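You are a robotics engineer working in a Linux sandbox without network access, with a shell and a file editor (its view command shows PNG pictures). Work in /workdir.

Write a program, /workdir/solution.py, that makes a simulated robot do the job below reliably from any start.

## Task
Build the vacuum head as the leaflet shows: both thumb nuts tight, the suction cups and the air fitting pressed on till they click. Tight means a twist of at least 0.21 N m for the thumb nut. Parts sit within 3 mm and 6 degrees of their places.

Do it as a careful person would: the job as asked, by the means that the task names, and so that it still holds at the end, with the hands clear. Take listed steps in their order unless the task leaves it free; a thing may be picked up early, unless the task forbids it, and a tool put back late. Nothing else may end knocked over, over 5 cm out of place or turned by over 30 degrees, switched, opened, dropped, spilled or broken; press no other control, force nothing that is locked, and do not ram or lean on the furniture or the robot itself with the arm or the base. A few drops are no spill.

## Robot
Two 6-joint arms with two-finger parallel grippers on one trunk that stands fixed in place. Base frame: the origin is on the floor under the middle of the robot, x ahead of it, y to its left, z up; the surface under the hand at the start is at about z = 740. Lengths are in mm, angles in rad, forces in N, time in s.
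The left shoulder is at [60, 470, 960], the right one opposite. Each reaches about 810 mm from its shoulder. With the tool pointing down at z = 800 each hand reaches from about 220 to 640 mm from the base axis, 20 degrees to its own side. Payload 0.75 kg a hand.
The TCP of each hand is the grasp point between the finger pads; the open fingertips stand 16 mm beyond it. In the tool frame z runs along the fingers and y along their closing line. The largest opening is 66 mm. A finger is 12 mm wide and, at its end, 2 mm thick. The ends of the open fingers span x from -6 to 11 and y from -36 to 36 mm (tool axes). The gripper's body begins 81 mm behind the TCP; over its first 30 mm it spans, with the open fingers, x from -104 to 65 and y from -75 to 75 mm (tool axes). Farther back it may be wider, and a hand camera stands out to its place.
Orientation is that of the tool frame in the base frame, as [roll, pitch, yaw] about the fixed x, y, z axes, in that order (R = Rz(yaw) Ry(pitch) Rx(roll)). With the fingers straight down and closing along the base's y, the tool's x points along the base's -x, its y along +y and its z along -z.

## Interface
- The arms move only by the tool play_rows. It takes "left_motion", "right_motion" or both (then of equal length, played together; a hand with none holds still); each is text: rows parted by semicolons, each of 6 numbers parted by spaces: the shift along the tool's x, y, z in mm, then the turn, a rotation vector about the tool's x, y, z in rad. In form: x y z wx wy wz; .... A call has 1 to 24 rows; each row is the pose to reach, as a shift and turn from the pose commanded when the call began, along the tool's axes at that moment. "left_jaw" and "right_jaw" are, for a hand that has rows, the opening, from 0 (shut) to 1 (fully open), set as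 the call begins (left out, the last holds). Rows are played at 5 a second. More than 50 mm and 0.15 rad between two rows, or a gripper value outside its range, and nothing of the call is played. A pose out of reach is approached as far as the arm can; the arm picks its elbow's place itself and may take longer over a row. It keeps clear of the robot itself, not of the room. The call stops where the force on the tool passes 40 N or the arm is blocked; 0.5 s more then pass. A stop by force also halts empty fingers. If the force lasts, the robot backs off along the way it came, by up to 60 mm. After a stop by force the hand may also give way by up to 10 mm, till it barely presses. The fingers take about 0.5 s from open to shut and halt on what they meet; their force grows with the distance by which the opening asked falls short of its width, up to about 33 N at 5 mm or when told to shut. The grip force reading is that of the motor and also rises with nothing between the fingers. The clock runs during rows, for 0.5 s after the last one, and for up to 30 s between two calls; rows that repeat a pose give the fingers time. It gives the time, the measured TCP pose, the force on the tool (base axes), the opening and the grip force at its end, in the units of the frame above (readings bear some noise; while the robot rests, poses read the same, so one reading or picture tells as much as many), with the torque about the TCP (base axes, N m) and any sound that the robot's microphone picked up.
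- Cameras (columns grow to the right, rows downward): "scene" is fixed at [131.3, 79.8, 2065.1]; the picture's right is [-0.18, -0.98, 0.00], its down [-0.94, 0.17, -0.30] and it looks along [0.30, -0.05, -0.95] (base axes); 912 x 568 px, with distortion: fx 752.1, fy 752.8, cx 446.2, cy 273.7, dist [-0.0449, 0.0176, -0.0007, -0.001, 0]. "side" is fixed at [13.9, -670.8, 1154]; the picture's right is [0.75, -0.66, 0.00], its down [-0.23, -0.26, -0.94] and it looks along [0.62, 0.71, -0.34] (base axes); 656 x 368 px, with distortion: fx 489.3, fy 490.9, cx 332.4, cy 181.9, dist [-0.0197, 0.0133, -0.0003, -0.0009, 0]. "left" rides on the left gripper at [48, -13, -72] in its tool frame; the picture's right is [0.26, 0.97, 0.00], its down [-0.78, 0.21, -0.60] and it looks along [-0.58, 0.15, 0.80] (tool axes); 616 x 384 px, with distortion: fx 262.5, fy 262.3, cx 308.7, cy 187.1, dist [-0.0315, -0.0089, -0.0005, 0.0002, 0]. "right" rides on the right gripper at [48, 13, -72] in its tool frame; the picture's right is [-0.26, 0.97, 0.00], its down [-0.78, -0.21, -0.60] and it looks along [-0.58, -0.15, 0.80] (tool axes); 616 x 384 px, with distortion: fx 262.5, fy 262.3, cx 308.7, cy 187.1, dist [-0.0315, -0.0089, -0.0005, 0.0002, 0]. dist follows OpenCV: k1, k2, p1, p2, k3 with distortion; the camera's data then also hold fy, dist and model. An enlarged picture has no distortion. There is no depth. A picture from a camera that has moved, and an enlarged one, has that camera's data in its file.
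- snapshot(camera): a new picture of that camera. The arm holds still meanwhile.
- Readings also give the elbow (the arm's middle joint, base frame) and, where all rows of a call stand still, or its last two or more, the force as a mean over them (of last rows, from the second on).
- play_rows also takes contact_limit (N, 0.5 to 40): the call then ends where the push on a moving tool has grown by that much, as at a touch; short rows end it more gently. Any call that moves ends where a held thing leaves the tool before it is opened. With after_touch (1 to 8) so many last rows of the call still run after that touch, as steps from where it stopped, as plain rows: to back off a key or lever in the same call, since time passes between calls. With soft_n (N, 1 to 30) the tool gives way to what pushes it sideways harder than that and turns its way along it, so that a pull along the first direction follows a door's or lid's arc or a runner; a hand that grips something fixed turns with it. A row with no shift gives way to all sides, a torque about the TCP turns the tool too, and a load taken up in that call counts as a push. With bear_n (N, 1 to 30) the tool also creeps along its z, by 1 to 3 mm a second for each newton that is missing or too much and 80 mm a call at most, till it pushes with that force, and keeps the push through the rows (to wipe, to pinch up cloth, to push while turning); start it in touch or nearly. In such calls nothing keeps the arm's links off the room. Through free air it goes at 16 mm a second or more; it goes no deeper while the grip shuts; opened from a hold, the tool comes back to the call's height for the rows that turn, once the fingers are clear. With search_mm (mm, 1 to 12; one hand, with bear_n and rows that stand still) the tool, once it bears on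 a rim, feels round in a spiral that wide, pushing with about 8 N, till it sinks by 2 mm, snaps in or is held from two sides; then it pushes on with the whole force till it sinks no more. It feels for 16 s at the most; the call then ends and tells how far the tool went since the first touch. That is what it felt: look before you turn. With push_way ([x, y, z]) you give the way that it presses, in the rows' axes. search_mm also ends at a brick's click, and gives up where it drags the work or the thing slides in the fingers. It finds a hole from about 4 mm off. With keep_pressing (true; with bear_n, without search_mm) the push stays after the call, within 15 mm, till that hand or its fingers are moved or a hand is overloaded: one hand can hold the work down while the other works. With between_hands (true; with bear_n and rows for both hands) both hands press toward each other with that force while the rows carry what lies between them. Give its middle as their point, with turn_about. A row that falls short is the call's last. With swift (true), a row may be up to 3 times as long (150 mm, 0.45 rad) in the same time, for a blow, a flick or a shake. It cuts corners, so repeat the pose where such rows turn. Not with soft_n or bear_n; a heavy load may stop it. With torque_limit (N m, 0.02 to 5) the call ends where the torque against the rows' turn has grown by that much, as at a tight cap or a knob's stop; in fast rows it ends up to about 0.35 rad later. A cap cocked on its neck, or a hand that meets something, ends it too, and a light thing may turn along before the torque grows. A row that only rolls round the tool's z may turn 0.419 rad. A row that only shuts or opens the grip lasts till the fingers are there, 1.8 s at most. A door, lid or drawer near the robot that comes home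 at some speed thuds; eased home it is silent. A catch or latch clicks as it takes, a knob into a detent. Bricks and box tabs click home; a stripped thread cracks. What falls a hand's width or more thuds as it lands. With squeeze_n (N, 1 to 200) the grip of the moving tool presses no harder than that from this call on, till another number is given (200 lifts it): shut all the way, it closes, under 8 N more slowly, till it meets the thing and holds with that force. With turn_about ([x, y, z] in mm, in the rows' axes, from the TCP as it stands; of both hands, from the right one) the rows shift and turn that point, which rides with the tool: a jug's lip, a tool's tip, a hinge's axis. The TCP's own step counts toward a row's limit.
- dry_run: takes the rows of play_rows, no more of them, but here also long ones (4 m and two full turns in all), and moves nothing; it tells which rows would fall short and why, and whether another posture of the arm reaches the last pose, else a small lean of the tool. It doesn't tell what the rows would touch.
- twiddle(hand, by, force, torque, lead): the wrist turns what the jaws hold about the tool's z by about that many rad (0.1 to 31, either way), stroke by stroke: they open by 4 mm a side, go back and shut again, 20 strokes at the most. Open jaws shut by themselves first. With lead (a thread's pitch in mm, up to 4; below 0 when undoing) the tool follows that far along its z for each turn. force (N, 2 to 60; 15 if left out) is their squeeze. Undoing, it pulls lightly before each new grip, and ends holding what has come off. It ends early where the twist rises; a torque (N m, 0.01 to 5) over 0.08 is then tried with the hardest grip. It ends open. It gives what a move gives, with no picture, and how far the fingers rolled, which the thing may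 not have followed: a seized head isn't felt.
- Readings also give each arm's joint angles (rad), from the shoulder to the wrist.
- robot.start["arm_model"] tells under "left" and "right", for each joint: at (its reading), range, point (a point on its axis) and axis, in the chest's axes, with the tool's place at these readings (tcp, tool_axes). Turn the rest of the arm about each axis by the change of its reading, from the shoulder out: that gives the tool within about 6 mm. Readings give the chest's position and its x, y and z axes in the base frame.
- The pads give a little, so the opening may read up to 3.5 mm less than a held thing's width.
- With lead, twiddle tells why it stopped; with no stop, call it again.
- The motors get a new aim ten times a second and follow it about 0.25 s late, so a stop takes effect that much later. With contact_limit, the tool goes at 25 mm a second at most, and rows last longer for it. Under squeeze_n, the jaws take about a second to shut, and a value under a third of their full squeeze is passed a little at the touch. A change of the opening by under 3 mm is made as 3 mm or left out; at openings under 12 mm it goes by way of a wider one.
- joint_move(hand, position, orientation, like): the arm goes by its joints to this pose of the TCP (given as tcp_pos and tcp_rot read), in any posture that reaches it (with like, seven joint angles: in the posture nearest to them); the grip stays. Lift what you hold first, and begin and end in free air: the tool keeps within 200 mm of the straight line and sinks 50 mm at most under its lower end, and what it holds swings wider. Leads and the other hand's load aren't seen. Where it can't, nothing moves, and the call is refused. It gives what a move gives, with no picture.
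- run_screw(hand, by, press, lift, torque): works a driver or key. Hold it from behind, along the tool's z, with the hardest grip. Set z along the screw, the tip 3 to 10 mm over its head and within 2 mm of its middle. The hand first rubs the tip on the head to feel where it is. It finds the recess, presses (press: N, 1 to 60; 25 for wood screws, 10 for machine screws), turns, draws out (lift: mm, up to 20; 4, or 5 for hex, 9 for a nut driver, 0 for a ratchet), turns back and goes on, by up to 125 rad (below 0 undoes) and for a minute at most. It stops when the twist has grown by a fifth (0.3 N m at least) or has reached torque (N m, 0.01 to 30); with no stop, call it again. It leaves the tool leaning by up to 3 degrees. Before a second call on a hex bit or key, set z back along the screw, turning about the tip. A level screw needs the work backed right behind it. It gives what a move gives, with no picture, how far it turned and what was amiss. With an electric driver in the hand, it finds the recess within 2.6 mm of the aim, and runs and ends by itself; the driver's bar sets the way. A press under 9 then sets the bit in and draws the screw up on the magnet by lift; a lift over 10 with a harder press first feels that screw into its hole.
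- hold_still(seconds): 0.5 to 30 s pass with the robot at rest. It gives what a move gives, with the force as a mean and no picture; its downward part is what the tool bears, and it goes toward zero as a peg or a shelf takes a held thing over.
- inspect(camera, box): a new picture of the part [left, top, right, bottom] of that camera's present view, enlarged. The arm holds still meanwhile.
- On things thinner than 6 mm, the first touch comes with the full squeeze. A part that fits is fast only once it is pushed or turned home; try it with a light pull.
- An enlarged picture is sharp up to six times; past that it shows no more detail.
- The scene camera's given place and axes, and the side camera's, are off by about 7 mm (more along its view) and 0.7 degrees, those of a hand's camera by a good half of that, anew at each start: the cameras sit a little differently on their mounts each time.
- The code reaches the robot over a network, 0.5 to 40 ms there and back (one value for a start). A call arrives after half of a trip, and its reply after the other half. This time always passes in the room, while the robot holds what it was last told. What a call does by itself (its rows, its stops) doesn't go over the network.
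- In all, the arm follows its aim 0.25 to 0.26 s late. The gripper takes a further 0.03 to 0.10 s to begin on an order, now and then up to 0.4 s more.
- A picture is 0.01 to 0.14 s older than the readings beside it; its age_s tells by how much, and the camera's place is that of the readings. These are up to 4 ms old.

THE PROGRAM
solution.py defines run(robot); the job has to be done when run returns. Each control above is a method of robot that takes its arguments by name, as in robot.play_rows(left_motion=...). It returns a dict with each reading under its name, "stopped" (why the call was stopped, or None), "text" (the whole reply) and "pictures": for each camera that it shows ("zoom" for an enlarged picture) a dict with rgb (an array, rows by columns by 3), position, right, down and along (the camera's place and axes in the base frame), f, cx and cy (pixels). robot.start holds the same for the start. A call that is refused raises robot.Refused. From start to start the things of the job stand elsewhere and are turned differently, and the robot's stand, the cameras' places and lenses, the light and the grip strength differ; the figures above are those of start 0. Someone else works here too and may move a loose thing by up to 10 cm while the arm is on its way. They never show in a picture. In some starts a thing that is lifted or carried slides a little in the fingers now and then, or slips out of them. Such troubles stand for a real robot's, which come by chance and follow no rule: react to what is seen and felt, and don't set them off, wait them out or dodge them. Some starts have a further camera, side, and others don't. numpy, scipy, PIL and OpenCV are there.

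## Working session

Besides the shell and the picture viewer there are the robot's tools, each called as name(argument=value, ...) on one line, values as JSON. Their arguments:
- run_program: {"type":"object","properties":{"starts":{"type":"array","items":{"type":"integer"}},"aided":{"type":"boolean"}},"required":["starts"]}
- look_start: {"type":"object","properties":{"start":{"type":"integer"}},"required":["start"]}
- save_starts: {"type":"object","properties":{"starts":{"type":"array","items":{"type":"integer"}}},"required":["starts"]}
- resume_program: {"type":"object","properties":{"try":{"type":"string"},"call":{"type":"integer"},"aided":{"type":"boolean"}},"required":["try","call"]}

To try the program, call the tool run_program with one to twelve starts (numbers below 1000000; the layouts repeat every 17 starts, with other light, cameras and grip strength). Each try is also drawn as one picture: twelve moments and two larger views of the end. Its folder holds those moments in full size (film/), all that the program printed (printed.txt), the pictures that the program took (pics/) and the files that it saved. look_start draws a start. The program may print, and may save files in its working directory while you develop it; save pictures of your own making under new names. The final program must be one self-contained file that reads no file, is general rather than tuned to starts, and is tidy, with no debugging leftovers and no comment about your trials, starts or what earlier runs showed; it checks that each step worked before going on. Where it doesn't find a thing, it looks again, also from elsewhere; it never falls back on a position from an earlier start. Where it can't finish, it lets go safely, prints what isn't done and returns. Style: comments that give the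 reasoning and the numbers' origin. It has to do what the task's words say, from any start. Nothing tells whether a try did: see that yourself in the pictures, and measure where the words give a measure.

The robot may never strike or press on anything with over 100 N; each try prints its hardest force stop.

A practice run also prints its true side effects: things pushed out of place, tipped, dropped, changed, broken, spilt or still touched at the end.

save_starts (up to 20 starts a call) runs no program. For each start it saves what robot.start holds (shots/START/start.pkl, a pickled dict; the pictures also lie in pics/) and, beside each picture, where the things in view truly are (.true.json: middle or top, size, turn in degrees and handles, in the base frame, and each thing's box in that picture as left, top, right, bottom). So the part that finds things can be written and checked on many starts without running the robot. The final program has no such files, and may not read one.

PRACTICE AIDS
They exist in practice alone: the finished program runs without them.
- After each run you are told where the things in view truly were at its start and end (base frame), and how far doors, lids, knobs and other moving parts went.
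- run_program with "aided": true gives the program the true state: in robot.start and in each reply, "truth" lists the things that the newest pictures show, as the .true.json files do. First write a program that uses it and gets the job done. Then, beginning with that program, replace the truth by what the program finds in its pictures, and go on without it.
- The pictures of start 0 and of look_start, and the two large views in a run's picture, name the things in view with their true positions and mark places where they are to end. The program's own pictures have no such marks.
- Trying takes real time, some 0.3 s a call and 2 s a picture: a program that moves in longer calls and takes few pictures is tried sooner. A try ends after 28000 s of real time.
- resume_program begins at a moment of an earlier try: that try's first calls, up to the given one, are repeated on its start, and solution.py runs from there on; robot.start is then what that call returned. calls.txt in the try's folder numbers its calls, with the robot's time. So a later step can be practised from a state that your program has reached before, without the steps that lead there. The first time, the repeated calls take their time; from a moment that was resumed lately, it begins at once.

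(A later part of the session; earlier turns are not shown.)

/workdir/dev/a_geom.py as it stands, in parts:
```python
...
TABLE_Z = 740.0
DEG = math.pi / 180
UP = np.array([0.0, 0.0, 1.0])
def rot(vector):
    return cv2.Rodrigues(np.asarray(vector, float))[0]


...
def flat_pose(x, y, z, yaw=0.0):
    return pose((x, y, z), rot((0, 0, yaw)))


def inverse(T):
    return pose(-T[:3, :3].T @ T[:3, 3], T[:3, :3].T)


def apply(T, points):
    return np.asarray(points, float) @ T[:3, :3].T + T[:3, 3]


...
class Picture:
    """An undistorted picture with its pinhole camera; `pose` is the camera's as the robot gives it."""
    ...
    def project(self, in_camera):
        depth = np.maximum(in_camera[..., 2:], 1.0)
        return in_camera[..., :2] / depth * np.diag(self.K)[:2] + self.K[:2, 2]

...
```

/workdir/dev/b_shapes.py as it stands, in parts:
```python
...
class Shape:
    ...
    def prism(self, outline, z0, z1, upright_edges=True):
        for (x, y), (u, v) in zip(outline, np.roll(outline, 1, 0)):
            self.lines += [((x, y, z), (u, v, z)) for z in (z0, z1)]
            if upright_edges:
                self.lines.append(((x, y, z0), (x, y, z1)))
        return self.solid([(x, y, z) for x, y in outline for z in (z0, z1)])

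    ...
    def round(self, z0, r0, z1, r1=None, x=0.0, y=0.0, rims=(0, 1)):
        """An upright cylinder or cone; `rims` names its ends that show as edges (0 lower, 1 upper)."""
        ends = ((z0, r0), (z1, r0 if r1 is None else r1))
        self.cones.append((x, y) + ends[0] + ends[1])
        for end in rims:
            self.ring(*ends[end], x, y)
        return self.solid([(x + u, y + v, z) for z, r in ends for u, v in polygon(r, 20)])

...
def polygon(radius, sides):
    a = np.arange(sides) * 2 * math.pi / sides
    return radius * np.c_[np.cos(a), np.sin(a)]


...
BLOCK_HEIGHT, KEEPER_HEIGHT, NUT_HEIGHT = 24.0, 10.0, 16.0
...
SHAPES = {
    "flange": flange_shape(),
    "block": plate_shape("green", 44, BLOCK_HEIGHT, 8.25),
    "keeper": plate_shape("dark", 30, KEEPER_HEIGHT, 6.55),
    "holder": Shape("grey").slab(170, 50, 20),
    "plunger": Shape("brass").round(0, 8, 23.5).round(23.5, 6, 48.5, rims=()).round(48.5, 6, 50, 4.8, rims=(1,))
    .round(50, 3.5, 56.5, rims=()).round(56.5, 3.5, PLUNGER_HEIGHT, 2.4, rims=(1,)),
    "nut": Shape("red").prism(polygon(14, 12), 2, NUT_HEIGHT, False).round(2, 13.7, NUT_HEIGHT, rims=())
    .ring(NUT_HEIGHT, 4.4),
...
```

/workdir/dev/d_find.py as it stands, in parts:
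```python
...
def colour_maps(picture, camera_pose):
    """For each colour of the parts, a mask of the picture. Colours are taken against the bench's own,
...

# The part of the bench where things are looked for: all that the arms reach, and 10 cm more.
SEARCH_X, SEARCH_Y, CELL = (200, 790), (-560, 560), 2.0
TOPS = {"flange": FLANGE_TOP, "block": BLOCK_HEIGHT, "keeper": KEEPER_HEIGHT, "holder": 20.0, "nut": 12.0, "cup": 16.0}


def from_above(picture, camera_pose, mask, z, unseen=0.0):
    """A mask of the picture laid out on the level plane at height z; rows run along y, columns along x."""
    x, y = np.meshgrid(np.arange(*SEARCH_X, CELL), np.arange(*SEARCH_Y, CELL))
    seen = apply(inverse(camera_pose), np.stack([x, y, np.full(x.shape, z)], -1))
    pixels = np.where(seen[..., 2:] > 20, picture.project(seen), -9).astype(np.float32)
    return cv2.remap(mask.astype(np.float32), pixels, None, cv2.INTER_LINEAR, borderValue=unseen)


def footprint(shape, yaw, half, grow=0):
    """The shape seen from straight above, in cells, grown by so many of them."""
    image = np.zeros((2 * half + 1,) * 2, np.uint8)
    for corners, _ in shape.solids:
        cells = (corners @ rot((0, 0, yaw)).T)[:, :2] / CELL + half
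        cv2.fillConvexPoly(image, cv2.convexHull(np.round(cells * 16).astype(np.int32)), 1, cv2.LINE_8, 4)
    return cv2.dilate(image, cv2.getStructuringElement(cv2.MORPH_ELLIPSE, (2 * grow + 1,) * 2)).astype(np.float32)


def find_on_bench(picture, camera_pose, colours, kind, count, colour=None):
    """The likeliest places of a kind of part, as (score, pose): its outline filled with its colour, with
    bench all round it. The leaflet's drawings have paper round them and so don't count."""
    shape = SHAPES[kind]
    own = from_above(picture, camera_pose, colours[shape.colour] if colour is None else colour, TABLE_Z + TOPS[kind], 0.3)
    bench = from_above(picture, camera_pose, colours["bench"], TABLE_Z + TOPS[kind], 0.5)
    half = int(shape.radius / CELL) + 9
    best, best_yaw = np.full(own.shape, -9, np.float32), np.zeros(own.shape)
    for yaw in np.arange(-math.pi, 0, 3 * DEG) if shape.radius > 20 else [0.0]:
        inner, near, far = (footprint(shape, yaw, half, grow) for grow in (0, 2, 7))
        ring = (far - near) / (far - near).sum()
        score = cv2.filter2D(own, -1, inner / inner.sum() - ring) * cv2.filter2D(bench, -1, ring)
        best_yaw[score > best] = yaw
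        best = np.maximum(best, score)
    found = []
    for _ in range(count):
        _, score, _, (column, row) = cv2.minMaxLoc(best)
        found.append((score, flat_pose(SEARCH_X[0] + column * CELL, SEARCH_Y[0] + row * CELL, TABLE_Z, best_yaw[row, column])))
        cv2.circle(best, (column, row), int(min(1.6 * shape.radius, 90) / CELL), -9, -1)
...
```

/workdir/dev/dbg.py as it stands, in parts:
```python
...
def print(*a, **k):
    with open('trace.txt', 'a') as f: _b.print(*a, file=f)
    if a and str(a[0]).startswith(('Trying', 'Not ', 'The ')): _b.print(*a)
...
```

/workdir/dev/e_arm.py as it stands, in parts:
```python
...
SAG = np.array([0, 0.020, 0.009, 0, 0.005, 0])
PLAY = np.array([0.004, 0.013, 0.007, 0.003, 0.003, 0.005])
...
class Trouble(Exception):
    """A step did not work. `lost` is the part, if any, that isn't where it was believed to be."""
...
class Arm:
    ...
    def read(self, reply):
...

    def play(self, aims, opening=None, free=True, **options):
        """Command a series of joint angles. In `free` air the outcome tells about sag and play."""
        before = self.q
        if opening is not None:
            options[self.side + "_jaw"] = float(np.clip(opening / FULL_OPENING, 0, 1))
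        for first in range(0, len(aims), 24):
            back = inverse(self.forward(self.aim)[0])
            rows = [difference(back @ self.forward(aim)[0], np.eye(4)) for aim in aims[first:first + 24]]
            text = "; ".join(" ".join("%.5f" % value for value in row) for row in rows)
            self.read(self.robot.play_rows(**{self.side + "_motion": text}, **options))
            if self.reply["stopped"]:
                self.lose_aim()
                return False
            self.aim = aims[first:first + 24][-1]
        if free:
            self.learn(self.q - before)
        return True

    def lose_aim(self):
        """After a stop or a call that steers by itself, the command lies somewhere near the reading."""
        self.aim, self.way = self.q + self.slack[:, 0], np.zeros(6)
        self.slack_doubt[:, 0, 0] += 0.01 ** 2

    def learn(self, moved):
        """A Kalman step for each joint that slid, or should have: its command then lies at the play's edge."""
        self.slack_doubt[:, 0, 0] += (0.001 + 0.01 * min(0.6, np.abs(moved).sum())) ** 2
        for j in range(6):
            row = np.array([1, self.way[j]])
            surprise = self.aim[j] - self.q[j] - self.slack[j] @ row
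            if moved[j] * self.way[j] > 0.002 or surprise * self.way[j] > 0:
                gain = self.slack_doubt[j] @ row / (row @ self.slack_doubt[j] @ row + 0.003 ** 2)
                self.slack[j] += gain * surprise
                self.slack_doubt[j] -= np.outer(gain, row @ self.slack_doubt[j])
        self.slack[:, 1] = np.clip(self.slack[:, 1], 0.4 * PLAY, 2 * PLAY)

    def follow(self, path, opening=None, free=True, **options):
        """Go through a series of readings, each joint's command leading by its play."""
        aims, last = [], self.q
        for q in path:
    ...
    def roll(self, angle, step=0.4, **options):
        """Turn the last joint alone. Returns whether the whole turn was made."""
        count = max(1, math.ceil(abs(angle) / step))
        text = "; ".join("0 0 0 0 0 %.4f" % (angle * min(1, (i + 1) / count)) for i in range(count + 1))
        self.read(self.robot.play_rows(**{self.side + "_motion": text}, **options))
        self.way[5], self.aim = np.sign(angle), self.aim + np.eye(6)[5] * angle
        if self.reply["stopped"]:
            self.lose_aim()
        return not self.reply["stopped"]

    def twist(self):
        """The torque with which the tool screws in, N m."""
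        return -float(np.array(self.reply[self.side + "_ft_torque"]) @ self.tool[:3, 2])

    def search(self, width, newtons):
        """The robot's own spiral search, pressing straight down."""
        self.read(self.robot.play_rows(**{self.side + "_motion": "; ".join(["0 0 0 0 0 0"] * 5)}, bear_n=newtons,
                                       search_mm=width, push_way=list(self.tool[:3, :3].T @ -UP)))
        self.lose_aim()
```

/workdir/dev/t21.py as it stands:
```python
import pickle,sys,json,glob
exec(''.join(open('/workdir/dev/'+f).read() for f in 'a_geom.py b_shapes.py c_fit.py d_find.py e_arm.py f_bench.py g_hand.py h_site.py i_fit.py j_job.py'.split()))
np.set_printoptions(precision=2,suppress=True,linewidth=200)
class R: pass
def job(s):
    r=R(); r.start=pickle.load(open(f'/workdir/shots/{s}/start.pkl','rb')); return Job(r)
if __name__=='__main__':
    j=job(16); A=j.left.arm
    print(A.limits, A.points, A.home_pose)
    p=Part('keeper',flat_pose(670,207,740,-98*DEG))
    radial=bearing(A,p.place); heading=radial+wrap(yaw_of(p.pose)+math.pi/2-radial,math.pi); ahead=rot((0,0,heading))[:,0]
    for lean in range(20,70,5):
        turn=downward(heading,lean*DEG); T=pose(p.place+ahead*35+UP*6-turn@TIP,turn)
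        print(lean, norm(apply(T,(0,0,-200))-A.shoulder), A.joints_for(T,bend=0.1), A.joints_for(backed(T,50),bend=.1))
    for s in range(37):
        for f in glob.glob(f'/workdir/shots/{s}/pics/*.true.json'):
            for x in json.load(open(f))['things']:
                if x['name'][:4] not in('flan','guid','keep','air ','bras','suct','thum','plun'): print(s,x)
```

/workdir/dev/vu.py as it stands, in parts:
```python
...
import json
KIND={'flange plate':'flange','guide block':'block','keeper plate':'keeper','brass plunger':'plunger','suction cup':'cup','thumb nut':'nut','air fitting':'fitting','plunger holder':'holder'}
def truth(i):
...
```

View /workdir/m1.png

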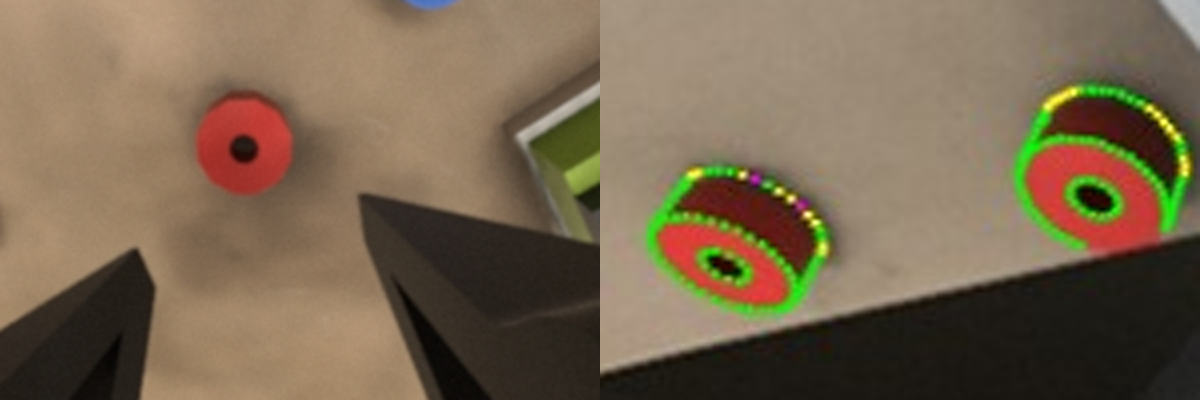

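```bash
cd /workdir && mkdir -p bak && cp dev/[a-j]_*.py dev/dbg.py bak/ && python3 - <<'P'
def sub(f,a,b,n=1):
    s=open('dev/'+f).read(); assert a in s,(f,a); open('dev/'+f,'w').write(s.replace(a,b) if n==0 else s.replace(a,b,n))
def cut(f,a,b,new):
    s=open('dev/'+f).read(); i=s.index(a); j=len(s) if b is None else s.index(b,i); open('dev/'+f,'w').write(s[:i]+new+s[j:])
# shapes
sub('b_shapes.py','''prism(polygon(14, 12), 2, NUT_HEIGHT, False).round(2, 13.7, NUT_HEIGHT, rims=())''','''prism(polygon(14, 12), 4.8, NUT_HEIGHT, False).round(4.8, 13.7, NUT_HEIGHT, rims=())''')
# arm
sub('e_arm.py','''            self.read(self.robot.play_rows(**{self.side + "_motion": text}, **options))
            if self.reply["stopped"]:
                self.lose_aim()
                return False
''','''            if not self.send(text, **options):
                return False
''')
sub('e_arm.py','''    def play(self, aims, opening=None, free=True, **options):''','''    def send(self, rows, **options):
        """Returns whether the rows ran to their end."""
        try:
            self.read(self.robot.play_rows(**{self.side + "_motion": rows}, **options))
        except self.robot.Refused as refusal:
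            raise Trouble("the %s arm refused a move: %s" % (self.side, refusal))
        if self.reply["stopped"]:
            self.lose_aim()
        return not self.reply["stopped"]

    def play(self, aims, opening=None, free=True, **options):''')
sub('e_arm.py','''        self.aim, self.way = self.q + self.slack[:, 0], np.zeros(6)
''','''        self.aim, self.way, self.slack[:, 0] = self.q - SAG, np.zeros(6), -SAG
''')
sub('e_arm.py','''        self.slack[:, 1] = np.clip(self.slack[:, 1], 0.4 * PLAY, 2 * PLAY)
''','''        self.slack[:, 1] = np.clip(self.slack[:, 1], 0.4 * PLAY, 2 * PLAY)
        # No joint sags 0.04 rad more than expected: beyond that it is the command that was misjudged.
        excess = self.slack[:, 0] - np.clip(self.slack[:, 0], -SAG - 0.04, -SAG + 0.04)
        self.aim, self.slack[:, 0] = self.aim - excess, self.slack[:, 0] - excess
''')
cut('e_arm.py','''        self.read(self.robot.play_rows(**{self.side + "_motion": text}, **options))
        self.way[5]''','''    def twist''','''        self.way[5], self.aim = np.sign(angle), self.aim + np.eye(6)[5] * angle
        return self.send(text, **options)

''')
cut('e_arm.py','''        self.read(self.robot.play_rows(**{self.side + "_motion": "; ".join''',None,'''        self.send("; ".join(["0 0 0 0 0 0"] * 5), bear_n=newtons, search_mm=width, push_way=list(self.tool[:3, :3].T @ -UP))
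        self.lose_aim()
''')
# finder
cut('d_find.py','''# The part of the bench where things are looked for''',None,'''# The part of the bench where things are looked for: all that the arms reach, and 10 cm more.
SEARCH_X, SEARCH_Y, CELL = (200, 790), (-560, 560), 2.0


def from_above(picture, camera_pose, mask, z, unseen=0.0):
    """A mask of the picture laid out on the level plane at height z; rows run along y, columns along x."""
    x, y = np.meshgrid(np.arange(*SEARCH_X, CELL), np.arange(*SEARCH_Y, CELL))
    seen = apply(inverse(camera_pose), np.stack([x, y, np.full(x.shape, z)], -1))
    pixels = np.where(seen[..., 2:] > 20, picture.project(seen), -9).astype(np.float32)
    return cv2.remap(mask.astype(np.float32), pixels, None, cv2.INTER_LINEAR, borderValue=unseen)


def footprint(outlines, half, grow=0):
    """Convex outlines filled, in cells, and grown by so many of them."""
    image = np.zeros((2 * half + 1,) * 2, np.uint8)
    for points in outlines:
        cv2.fillConvexPoly(image, cv2.convexHull(np.round((points / CELL + half) * 16).astype(np.int32)), 1, cv2.LINE_8, 4)
    return cv2.dilate(image, cv2.getStructuringElement(cv2.MORPH_ELLIPSE, (2 * grow + 1,) * 2)).astype(np.float32)


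def find_on_bench(picture, camera_pose, own, bench, solids, near, yaws, count):
    """The likeliest places of some solids, as (score, pose): their silhouette, as the camera would see it at `near`,
    filled by the mask `own` and with `bench` all round it. The leaflet's drawings have paper round them and so don't count."""
    z = np.mean(solids[0][:, 2])
    own, bench = (from_above(picture, camera_pose, mask, TABLE_Z + z, unseen) for mask, unseen in ((own, 0.3), (bench, 0.5)))
    slant = (near[:2] - camera_pose[:2, 3]) / (camera_pose[2, 3] - TABLE_Z - z)
    radius = np.hypot(*np.vstack(solids)[:, :2].T).max()
    best, best_yaw = np.full(own.shape, -9, np.float32), np.zeros(own.shape)
    for yaw in yaws if radius > 20 else yaws[:1]:
        outlines = [(corners @ rot((0, 0, yaw)).T)[:, :2] + (corners[:, 2:] - z) * slant for corners in solids]
        half = int(np.abs(np.vstack(outlines)).max() / CELL) + 9
        inner, close, far = (footprint(outlines, half, grow) for grow in (0, 2, 7))
        ring = (far - close) / (far - close).sum()
        score = cv2.filter2D(own, -1, inner / inner.sum() - ring) * cv2.filter2D(bench, -1, ring)
        best_yaw[score > best] = yaw
        best = np.maximum(best, score)
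    found = []
    for _ in range(count):
        _, score, _, (column, row) = cv2.minMaxLoc(best)
        found.append((score, flat_pose(SEARCH_X[0] + column * CELL, SEARCH_Y[0] + row * CELL, TABLE_Z, best_yaw[row, column])))
        cv2.circle(best, (column, row), int(min(1.6 * radius, 90) / CELL), -9, -1)
    return found
''')
P
cat > dev/t25.py <<'P'
from t21 import *
import os
def load(f):
    d=json.load(open(f.replace('.png','.json'))); d['rgb']=cv2.imread(f)[...,::-1]; return Picture(d)
NAMES={'flange':'flange plate','block':'guide block','keeper':'keeper plate','holder':'plunger holder','nut':'thumb nut','cup':'suction cup'}
if __name__=='__main__':
  out={k:[] for k in NAMES}
  for d in sorted(glob.glob('/workdir/runs/02[456]_*')):
    s=int(d.split('start')[1]); f=sorted(glob.glob(d+'/pics/*scene.png'),key=lambda f:int(os.path.basename(f).split('_')[0]))
    f=[x for x in f if not os.path.basename(x).startswith('000')][0]
    pic=load(f); col=colour_maps(pic,pic.pose); row=[]
    for kind,count in (("flange", 1), ("block", 1), ("keeper", 1), ("holder", 1), ("nut", 2), ("cup", 3)):
        sh=SHAPES[kind]
        r=find_on_bench(pic,pic.pose,col[sh.colour],col['bench'],[c for c,_ in sh.solids],np.array([450,0,740.]),np.arange(-180,0,3)*DEG,count+1)
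        row.append('%s %.2f/%.2f'%(kind[:2],r[count-1][0],r[count][0]))
    print(s,os.path.basename(f),*row)
P
cd dev && python3 t25.py
```

```text
0 008_scene.png fl 0.99/0.51 bl 0.98/0.39 ke 0.96/0.42 ho 0.80/0.48 nu 0.90/0.09 cu 0.82/0.10
4 008_scene.png fl 0.96/0.52 bl 0.92/0.37 ke 0.96/0.44 ho 0.80/0.50 nu 0.89/0.13 cu 0.82/0.14
7 008_scene.png fl 0.97/0.49 bl 0.98/0.37 ke 0.92/0.40 ho 0.76/0.47 nu 0.94/0.14 cu 0.82/0.12
10 008_scene.png fl 0.95/0.45 bl 0.95/0.38 ke 0.92/0.34 ho 0.76/0.47 nu 0.86/0.13 cu 0.73/0.17
12 008_scene.png fl 0.98/0.54 bl 0.96/0.38 ke 0.96/0.42 ho 0.82/0.49 nu 0.91/0.14 cu 0.82/0.14
16 008_scene.png fl 1.00/0.52 bl 0.96/0.39 ke 0.97/0.43 ho 0.79/0.48 nu 0.89/0.14 cu 0.83/0.15
5 008_scene.png fl 1.00/0.54 bl 0.98/0.38 ke 0.96/0.42 ho 0.79/0.48 nu 0.86/0.02 cu 0.77/0.08
6 008_scene.png fl 0.96/0.49 bl 0.96/0.36 ke 0.92/0.40 ho 0.76/0.49 nu 0.93/0.12 cu 0.84/0.18
8 008_scene.png fl 0.98/0.51 bl 0.93/0.38 ke 0.95/0.45 ho 0.80/0.47 nu 0.84/0.05 cu 0.85/0.09
10 008_scene.png fl 0.95/0.45 bl 0.95/0.38 ke 0.92/0.34 ho 0.76/0.47 nu 0.86/0.13 cu 0.73/0.17
11 008_scene.png fl 0.97/0.51 bl 0.92/0.37 ke 0.94/0.48 ho 0.78/0.50 nu 0.90/0.14 cu 0.83/0.14
14 008_scene.png fl 0.98/0.47 bl 0.93/0.37 ke 0.95/0.38 ho 0.77/0.52 nu 0.89/0.12 cu 0.83/0.13
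15 008_scene.png fl 0.99/0.54 bl 0.91/0.37 ke 0.96/0.45 ho 0.78/0.44 nu 0.94/0.22 cu 0.89/0.21
16 008_scene.png fl 1.00/0.52 bl 0.96/0.39 ke 0.97/0.43 ho 0.79/0.48 nu 0.89/0.14 cu 0.83/0.15
18 008_scene.png fl 0.93/0.46 bl 0.91/0.35 ke 0.89/0.45 ho 0.75/0.48 nu 0.79/0.05 cu 0.79/0.12
19 008_scene.png fl 0.95/0.48 bl 0.92/0.35 ke 0.89/0.38 ho 0.73/0.49 nu 0.79/0.13 cu 0.72/0.12
30 008_scene.png fl 0.98/0.49 bl 0.91/0.36 ke 0.91/0.44 ho 0.79/0.47 nu 0.88/0.13 cu 0.78/0.13
6 008_scene.png fl 0.96/0.49 bl 0.96/0.36 ke 0.92/0.40 ho 0.76/0.49 nu 0.93/0.12 cu 0.85/0.18
9 008_scene.png fl 0.98/0.51 bl 0.93/0.37 ke 0.95/0.44 ho 0.78/0.48 nu 0.86/0.14 cu 0.86/0.15
```

```bash
cd /workdir; ls -la . dev bak; wc -l dev/*.py; cat dev/mk.sh; cat dev/sum.sh
```

```text
.:
total 1600
drwxr-xr-x  9 agent agent    4096 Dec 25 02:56 .
drwxr-xr-x 22 root  root     4096 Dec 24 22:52 ..
drwxr-xr-x  2 agent agent    4096 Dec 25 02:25 __pycache__
drwxr-xr-x  2 agent agent    4096 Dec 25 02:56 bak
drwxr-xr-x  2 agent agent    4096 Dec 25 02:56 dev
-rw-r--r--  1 agent agent  428207 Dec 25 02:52 m1.png
-rw-r--r--  1 agent agent 1070441 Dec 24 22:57 m2.png
drwxr-xr-x  2 agent agent    4096 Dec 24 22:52 pics
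drwxr-xr-x 49 agent agent    4096 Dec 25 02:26 runs
drwxr-xr-x 39 agent agent    4096 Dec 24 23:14 shots
-rw-r--r--  1 agent agent   94161 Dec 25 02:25 solution.py
drwxr-xr-x  3 agent agent    4096 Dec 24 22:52 start0
-rw-r--r--  1 agent agent     885 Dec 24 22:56 tmp.py

bak:
total 120
drwxr-xr-x 2 agent agent  4096 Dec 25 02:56 .
drwxr-xr-x 9 agent agent  4096 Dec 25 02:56 ..
-rw-r--r-- 1 agent agent  3246 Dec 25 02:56 a_geom.py
-rw-r--r-- 1 agent agent  7709 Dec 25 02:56 b_shapes.py
-rw-r--r-- 1 agent agent  9954 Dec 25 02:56 c_fit.py
-rw-r--r-- 1 agent agent  8770 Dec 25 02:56 d_find.py
-rw-r--r-- 1 agent agent  5738 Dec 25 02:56 dbg.py
-rw-r--r-- 1 agent agent 16097 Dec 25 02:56 e_arm.py
-rw-r--r-- 1 agent agent 13728 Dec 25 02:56 f_bench.py
-rw-r--r-- 1 agent agent 11729 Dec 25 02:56 g_hand.py
-rw-r--r-- 1 agent agent  3325 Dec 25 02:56 h_site.py
-rw-r--r-- 1 agent agent  8195 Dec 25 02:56 i_fit.py
-rw-r--r-- 1 agent agent  5670 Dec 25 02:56 j_job.py

dev:
total 356
drwxr-xr-x 2 agent agent  4096 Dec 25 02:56 .
drwxr-xr-x 9 agent agent  4096 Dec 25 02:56 ..
-rw-r--r-- 1 agent agent  3246 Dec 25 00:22 a_geom.py
-rw-r--r-- 1 agent agent   521 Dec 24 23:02 an1.py
-rw-r--r-- 1 agent agent  7713 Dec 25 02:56 b_shapes.py
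-rw-r--r-- 1 agent agent  9954 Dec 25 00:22 c_fit.py
-rw-r--r-- 1 agent agent  8793 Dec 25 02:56 d_find.py
-rw-r--r-- 1 agent agent  5738 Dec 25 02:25 dbg.py
-rw-r--r-- 1 agent agent 16464 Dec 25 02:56 e_arm.py
-rw-r--r-- 1 agent agent  1692 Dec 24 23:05 exp0.py
-rw-r--r-- 1 agent agent 13728 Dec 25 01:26 f_bench.py
-rw-r--r-- 1 agent agent 11729 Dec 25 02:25 g_hand.py
-rw-r--r-- 1 agent agent  3325 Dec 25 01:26 h_site.py
-rw-r--r-- 1 agent agent  8195 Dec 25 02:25 i_fit.py
-rw-r--r-- 1 agent agent  5670 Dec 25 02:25 j_job.py
-rw-r--r-- 1 agent agent  1447 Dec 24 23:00 kin0.py
-rwxr-xr-x 1 agent agent   258 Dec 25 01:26 mk.sh
-rw-r--r-- 1 agent agent  5381 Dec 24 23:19 mounts.pkl
-rw-r--r-- 1 agent agent  3548 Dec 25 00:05 refine.py
-rw-r--r-- 1 agent agent  1973 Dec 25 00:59 replay.py
-rw-r--r-- 1 agent agent   439 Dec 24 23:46 show.py
-rwxr-xr-x 1 agent agent  1341 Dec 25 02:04 sum.sh
-rw-r--r-- 1 agent agent   836 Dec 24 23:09 t1.py
-rw-r--r-- 1 agent agent  1861 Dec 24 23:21 t10.py
-rw-r--r-- 1 agent agent   799 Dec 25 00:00 t12.py
-rw-r--r-- 1 agent agent   644 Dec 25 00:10 t13.py
-rw-r--r-- 1 agent agent   369 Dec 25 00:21 t14.py
-rw-r--r-- 1 agent agent   413 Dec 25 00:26 t15.py
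-rw-r--r-- 1 agent agent   659 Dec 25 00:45 t16.py
-rw-r--r-- 1 agent agent  1017 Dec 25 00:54 t17.py
-rw-r--r-- 1 agent agent  3234 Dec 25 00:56 t18.py
-rw-r--r-- 1 agent agent   682 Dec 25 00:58 t19.py
-rw-r--r-- 1 agent agent  1258 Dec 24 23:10 t2.py
-rw-r--r-- 1 agent agent   492 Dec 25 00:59 t20.py
-rw-r--r-- 1 agent agent  1129 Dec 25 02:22 t21.py
-rw-r--r-- 1 agent agent   620 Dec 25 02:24 t22.py
-rw-r--r-- 1 agent agent   998 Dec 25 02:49 t23.py
-rw-r--r-- 1 agent agent  1239 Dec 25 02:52 t24.py
-rw-r--r-- 1 agent agent  1032 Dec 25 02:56 t25.py
-rw-r--r-- 1 agent agent  1175 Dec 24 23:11 t3.py
-rw-r--r-- 1 agent agent   889 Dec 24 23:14 t4.py
-rw-r--r-- 1 agent agent  1532 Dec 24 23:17 t5.py
-rw-r--r-- 1 agent agent  1855 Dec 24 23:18 t6.py
-rw-r--r-- 1 agent agent  2743 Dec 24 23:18 t7.py
-rw-r--r-- 1 agent agent   653 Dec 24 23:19 t8.py
-rw-r--r-- 1 agent agent   660 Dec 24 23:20 t9.py
-rw-r--r-- 1 agent agent 79735 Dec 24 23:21 views.pkl
-rw-r--r-- 1 agent agent  2808 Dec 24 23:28 vu.py
-rw-r--r-- 1 agent agent  4370 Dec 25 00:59 x1.py
-rw-r--r-- 1 agent agent  3478 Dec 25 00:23 x2.py
   108 dev/a_geom.py
     9 dev/an1.py
   150 dev/b_shapes.py
   182 dev/c_fit.py
   140 dev/d_find.py
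    85 dev/dbg.py
   297 dev/e_arm.py
    33 dev/exp0.py
   252 dev/f_bench.py
   247 dev/g_hand.py
    60 dev/h_site.py
   180 dev/i_fit.py
   139 dev/j_job.py
    30 dev/kin0.py
    54 dev/refine.py
    26 dev/replay.py
     6 dev/show.py
    14 dev/t1.py
    24 dev/t10.py
    15 dev/t12.py
    10 dev/t13.py
     5 dev/t14.py
     6 dev/t15.py
    11 dev/t16.py
    15 dev/t17.py
    51 dev/t18.py
     9 dev/t19.py
    18 dev/t2.py
     9 dev/t20.py
    18 dev/t21.py
    10 dev/t22.py
    16 dev/t23.py
    20 dev/t24.py
    16 dev/t25.py
    22 dev/t3.py
    15 dev/t4.py
    21 dev/t5.py
    26 dev/t6.py
    42 dev/t7.py
    15 dev/t8.py
    11 dev/t9.py
    44 dev/vu.py
    70 dev/x1.py
    58 dev/x2.py
  2589 total
#!/bin/bash
# usage: mk.sh [file...]   (library + given files -> solution.py)
cd /workdir/dev; cat a_geom.py b_shapes.py c_fit.py d_find.py e_arm.py f_bench.py g_hand.py h_site.py i_fit.py j_job.py "$@" > ../solution.py; python3 -m py_compile ../solution.py
#!/bin/bash
# one-line-per-step summary of the last N runs
cd /workdir; for d in $(ls -d runs/* | grep "^runs/$1"); do echo "## $d"; python3 - $d <<'P'
import sys,re
out=[];cur=None
import os,glob
f=(glob.glob(sys.argv[1]+'/**/trace.txt',recursive=True)+[sys.argv[1]+'/printed.txt'])[0]
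for l in open(f):
    if l.startswith('=='): out.append('\n '*(l.split()[1] in('nut',) and 'nut' not in ''.join(out[-40:]))+' |'+l.split()[1][:2]+' ')
    elif 'caught' in l: out.append('+' if 'True' in l else '-')
    elif 'searched' in l: out.append('s')
    elif 'seen:' in l: out.append('.')
    elif 'roll 4' in l or 'roll 5' in l: out.append('r' if 'True' in l else 'R')
    elif 'roll 0.0' in l: last=l.split('twist')[1].split()[0]; out.append('T'+last) if not out[-1].startswith('T') else out.__setitem__(-1,'T'+last)
    elif 'press ' in l and l.strip().startswith('press'): n=l.split()[1]; out.append('p'+n)
    elif 'heard' in l: out.append('('+l.split('heard:')[1].strip()+')')
    elif 'dragged' in l: out.append('D')
    elif 'raked' in l: out.append('RAKE')
    elif 'put down' in l: out.append('PUT')
    elif 'STOP' in l and 'force on' in l: out.append('STOP')
    elif 'Trying again' in l or 'Not finished' in l or 'Error' in l: out.append('\n   ['+l.strip()+'] ')
t=''.join(out); t=re.sub(r'(p\d+\.)+(?=\(snap)','',t); print(t)
P
done
```

```bash
cd /workdir/dev; cat a_geom.py b_shapes.py
```

```text
import math

import cv2
import numpy as np
from scipy.ndimage import gaussian_filter1d
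from scipy.spatial import ConvexHull, cKDTree
from scipy.spatial.transform import Rotation

# ---------------------------------------------------------------- geometry
# Poses are 4x4 matrices, lengths mm, angles rad unless a name says degrees.

TABLE_Z = 740.0
DEG = math.pi / 180
UP = np.array([0.0, 0.0, 1.0])


def rot(vector):
    return cv2.Rodrigues(np.asarray(vector, float))[0]


def rot_vector(matrix):
    return Rotation.from_matrix(matrix).as_rotvec()


def pose(place=(0, 0, 0), turn=None):
    out = np.eye(4)
    out[:3, 3] = place
    if turn is not None:
        out[:3, :3] = turn
    return out


def flat_pose(x, y, z, yaw=0.0):
    return pose((x, y, z), rot((0, 0, yaw)))


def inverse(T):
    return pose(-T[:3, :3].T @ T[:3, 3], T[:3, :3].T)


def apply(T, points):
    return np.asarray(points, float) @ T[:3, :3].T + T[:3, 3]


def difference(A, B):
    """Shift and rotation vector, in base axes, that take pose B to pose A."""
    return np.r_[A[:3, 3] - B[:3, 3], rot_vector(A[:3, :3] @ B[:3, :3].T)]


def nudged(T, step):
    """T shifted by step[:3] and turned about its own origin by step[3:] (base axes)."""
    return pose(T[:3, 3] + step[:3], rot(step[3:]) @ T[:3, :3])


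def shifted(T, x=0.0, y=0.0, z=0.0):
    return pose(T[:3, 3] + (x, y, z), T[:3, :3])


def yaw_of(T):
    return math.atan2(T[1, 0], T[0, 0])


def tilt_of(T):
    return math.acos(min(1.0, max(-1.0, T[2, 2])))


def wrap(angle, period=2 * math.pi):
    return (angle + period / 2) % period - period / 2


def norm(vector):
    return float(np.linalg.norm(vector))


def skew(v):
    return np.array([[0, -v[2], v[1]], [v[2], 0, -v[0]], [-v[1], v[0], 0]])


def grid(xs, ys, zs):
    return np.stack(np.meshgrid(xs, ys, zs), -1).reshape(-1, 3).astype(float)


class Picture:
    """An undistorted picture with its pinhole camera; `pose` is the camera's as the robot gives it."""

    def __init__(self, data):
        rgb = np.ascontiguousarray(data["rgb"])
        self.K = np.array([[data["f"], 0, data["cx"]], [0, data.get("fy", data["f"]), data["cy"]], [0, 0, 1.0]])
        if data.get("dist") is not None:
            size = rgb.shape[1::-1]
            maps = cv2.initUndistortRectifyMap(self.K, np.asarray(data["dist"], float), None, self.K, size, cv2.CV_32FC1)
            rgb = cv2.remap(rgb, *maps, cv2.INTER_CUBIC, borderMode=cv2.BORDER_REPLICATE)
        self.rgb = rgb.astype(np.float32)
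        self.height, self.width = rgb.shape[:2]
        self.f = float(data["f"])
        axes = np.array([data["right"], data["down"], data["along"]], float).T
        self.pose = pose(data["position"], Rotation.from_matrix(axes).as_matrix())

    def project(self, in_camera):
        depth = np.maximum(in_camera[..., 2:], 1.0)
        return in_camera[..., :2] / depth * np.diag(self.K)[:2] + self.K[:2, 2]

    def rays(self, pixels):
        flat = (np.asarray(pixels, float) - self.K[:2, 2]) / np.diag(self.K)[:2]
        return np.concatenate([flat, np.ones(flat.shape[:-1] + (1,))], -1)

    def inside(self, pixels, margin=0):
        return ((pixels >= margin) & (pixels <= (self.width - 1 - margin, self.height - 1 - margin))).all(-1)


# ---------------------------------------------------------------- shapes
# Each shape has its origin in the middle of its foot, x along its length, z up.
# The dimensions are measured on enlarged pictures of the parts.

class Shape:
    """Convex solids, which hide what is behind them, and the edges that a picture shows."""

    def __init__(self, colour=None):
        self.colour = colour
        self.solids, self.lines, self.arcs, self.cones = [], [], [], []

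    def solid(self, corners):
        corners = np.asarray(corners, float)
        self.solids.append((corners, np.unique(ConvexHull(corners).equations.round(5), axis=0)))
        everything = np.vstack([c for c, _ in self.solids])
        self.low, self.high = everything.min(0), everything.max(0)
        self.middle = (self.low + self.high) / 2
        self.radius = float(np.hypot(*everything[:, :2].T).max())
        return self

    def prism(self, outline, z0, z1, upright_edges=True):
        for (x, y), (u, v) in zip(outline, np.roll(outline, 1, 0)):
            self.lines += [((x, y, z), (u, v, z)) for z in (z0, z1)]
            if upright_edges:
                self.lines.append(((x, y, z0), (x, y, z1)))
        return self.solid([(x, y, z) for x, y in outline for z in (z0, z1)])

    def slab(self, length, width, height):
        return self.prism(np.array([(1, 1), (-1, 1), (-1, -1), (1, -1)]) * (length / 2, width / 2), 0, height)

    def round(self, z0, r0, z1, r1=None, x=0.0, y=0.0, rims=(0, 1)):
        """An upright cylinder or cone; `rims` names its ends that show as edges (0 lower, 1 upper)."""
        ends = ((z0, r0), (z1, r0 if r1 is None else r1))
        self.cones.append((x, y) + ends[0] + ends[1])
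        for end in rims:
            self.ring(*ends[end], x, y)
        return self.solid([(x + u, y + v, z) for z, r in ends for u, v in polygon(r, 20)])

    def ring(self, z, r, x=0.0, y=0.0, start=0.0, end=2 * math.pi):
        self.arcs.append((x, y, z, r, start, end))
        return self

    def edges(self, eye, spacing):
        """Points along all edges and outlines as seen from `eye`, their tangents and their edge's number."""
        lines = list(self.lines)
        for x, y, z0, r0, z1, r1 in self.cones:
            cosine = (r0 + (r1 - r0) / (z1 - z0) * (eye[2] - z0)) / max(math.hypot(eye[0] - x, eye[1] - y), 1e-6)
            if abs(cosine) < 1:
                for side in (-1, 1):
                    a = math.atan2(eye[1] - y, eye[0] - x) + side * math.acos(cosine)
                    lines.append([(x + r * math.cos(a), y + r * math.sin(a), z) for z, r in ((z0, r0), (z1, r1))])
        curves = []
        for a, b in np.array(lines, float).reshape(-1, 2, 3):
            count = max(1, round(norm(b - a) / spacing))
            curves.append((a + np.outer((np.arange(count) + 0.5) / count, b - a), np.tile((b - a) / norm(b - a), (count, 1))))
        for x, y, z, r, start, end in self.arcs:
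            count = max(6, round(r * (end - start) / spacing))
            a = start + (np.arange(count) + 0.5) / count * (end - start)
            curves.append((np.c_[x + r * np.cos(a), y + r * np.sin(a), 0 * a + z], np.c_[-np.sin(a), np.cos(a), 0 * a]))
        numbers = np.concatenate([np.full(len(p), i) for i, (p, _) in enumerate(curves)])
        return np.vstack([p for p, _ in curves]), np.vstack([t for _, t in curves]), numbers

    def hides(self, points, eye, grow):
        """Which points lie behind or inside the shape, grown by `grow`, as seen from `eye`."""
        hidden = np.zeros(len(points), bool)
        sight = eye - points
        along = np.clip(((self.middle - points) * sight).sum(1) / (sight ** 2).sum(1), 0, 1)
        near = np.linalg.norm(points + along[:, None] * sight - self.middle, axis=1) < norm(self.high - self.middle) + 2
        for _, planes in self.solids:
            start = points[near] @ planes[:, :3].T + planes[:, 3] - grow
            slope = sight[near] @ planes[:, :3].T + 1e-12
            crossing = -start / slope
            enters = np.where(slope < 0, crossing, 0).max(1, initial=0)
            leaves = np.where(slope > 0, crossing, 1).min(1, initial=1)
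            hidden[near] |= enters < leaves
        return hidden


def polygon(radius, sides):
    a = np.arange(sides) * 2 * math.pi / sides
    return radius * np.c_[np.cos(a), np.sin(a)]


STUDS = (-78.0, 78.0)                # along the flange
GUIDES = (-32.0, 0.0, 32.0)          # the plungers' holes, along the block
SOCKETS = (-63.0, -21.0, 21.0, 63.0)  # along the holder: three plungers, then the fitting
BOSS_Y, BOSS_TOP = -41.0, 25.8
FLANGE_TOP, STUD_TOP = 12.0, 58.0
BLOCK_HEIGHT, KEEPER_HEIGHT, NUT_HEIGHT = 24.0, 10.0, 16.0
PLUNGER_HEIGHT, NIPPLE = 58.0, 8.0
SPIGOT = 12.0                        # the fitting's thin end


def flange_shape():
    """A bar across a 24-sided disc whose upper rim is broken; of each, only the edges outside the other show."""
    shape = Shape("pale").slab(191, 51, FLANGE_TOP - 0.3)
    shape.lines = [(a, b) for a, b in shape.lines if a[0] == b[0]]
    discs = (polygon(56, 24), 0), (polygon(55.5, 24), FLANGE_TOP - 0.5)
    shape.solid([(x, y, z) for disc, z in discs for x, y in disc])
    for disc, z in discs:
        side = np.vstack([(95.5, 25.5), (49.5, 25.5), disc[2:11], (-49.5, 25.5), (-95.5, 25.5)])
        shape.lines += [((*a * sign, z), (*b * sign, z)) for a, b in zip(side, side[1:]) for sign in (-1, 1)]
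    for degrees in (50, 90, 130, 230, 310):
        shape.ring(FLANGE_TOP, 3.45, 45 * math.cos(degrees * DEG), 45 * math.sin(degrees * DEG))
    for x in STUDS:
        shape.round(FLANGE_TOP, 4, STUD_TOP - 2.5, x=x, rims=(0,)).round(STUD_TOP - 2.5, 4, STUD_TOP, 3.0, x=x, rims=(1,))
    return shape.round(FLANGE_TOP, 11, BOSS_TOP, y=BOSS_Y).ring(BOSS_TOP, 4.2, y=BOSS_Y)


def plate_shape(colour, width, height, guide_radius):
    shape = Shape(colour).slab(188, width, height)
    for x in STUDS:
        shape.ring(height, 4.5, x)
    for x in GUIDES:
        shape.ring(height, guide_radius, x)
    return shape


SHAPES = {
    "flange": flange_shape(),
    "block": plate_shape("green", 44, BLOCK_HEIGHT, 8.25),
    "keeper": plate_shape("dark", 30, KEEPER_HEIGHT, 6.55),
    "holder": Shape("grey").slab(170, 50, 20),
    "plunger": Shape("brass").round(0, 8, 23.5).round(23.5, 6, 48.5, rims=()).round(48.5, 6, 50, 4.8, rims=(1,))
    .round(50, 3.5, 56.5, rims=()).round(56.5, 3.5, PLUNGER_HEIGHT, 2.4, rims=(1,)),
    "nut": Shape("red").prism(polygon(14, 12), 4.8, NUT_HEIGHT, False).round(4.8, 13.7, NUT_HEIGHT, rims=())
    .ring(NUT_HEIGHT, 4.4),
    "cup": Shape("blue").round(0, 8, 10, rims=(0,)).round(10, 8, 13.3, 11, rims=(1,)).round(13.3, 11, 17, 6.5, rims=())
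    .round(17, 6.5, 23, 11, rims=(1,)),
    "fitting": Shape().round(0, 4, SPIGOT, rims=(0,)).round(SPIGOT, 8, 32).round(33.5, 7.5, 37).ring(37, 3),
}


def finger_shape(side):
    """One finger in the tool frame with the jaws shut (side -1 or 1), measured in the hand pictures.
    Its three straight edges near the tip show where the camera sits on its mount."""
    shape = Shape()
    mirror = np.array([1, side, 1])
    tip = np.array([(0.2, 0, 15.8), (10, 0, 15.8), (0.2, 2, 15.8), (10, 2, 15.8)])
    shape.solid(np.vstack([tip, [(19.6, 4.5, -32), (19.6, 23, -32), (-27, 7.5, -60), (-27, 35, -60)]]) * mirror)
    shape.solid(np.array([(x, y, z) for y in (6, 32) for x, z in
                          ((14, -26), (23, -33), (27, -40), (26, -47), (-5, -75), (-27, -60))]) * mirror)
    shape.lines = [(a * mirror, b * mirror) for a, b in np.array(
        [(tip[0], tip[1]), (tip[0], (-16.3, 4.5, -30)), (tip[3], (15.6, 14.2, -12))])]
    return shape


FINGERS = {side: finger_shape(side) for side in (-1, 1)}
```

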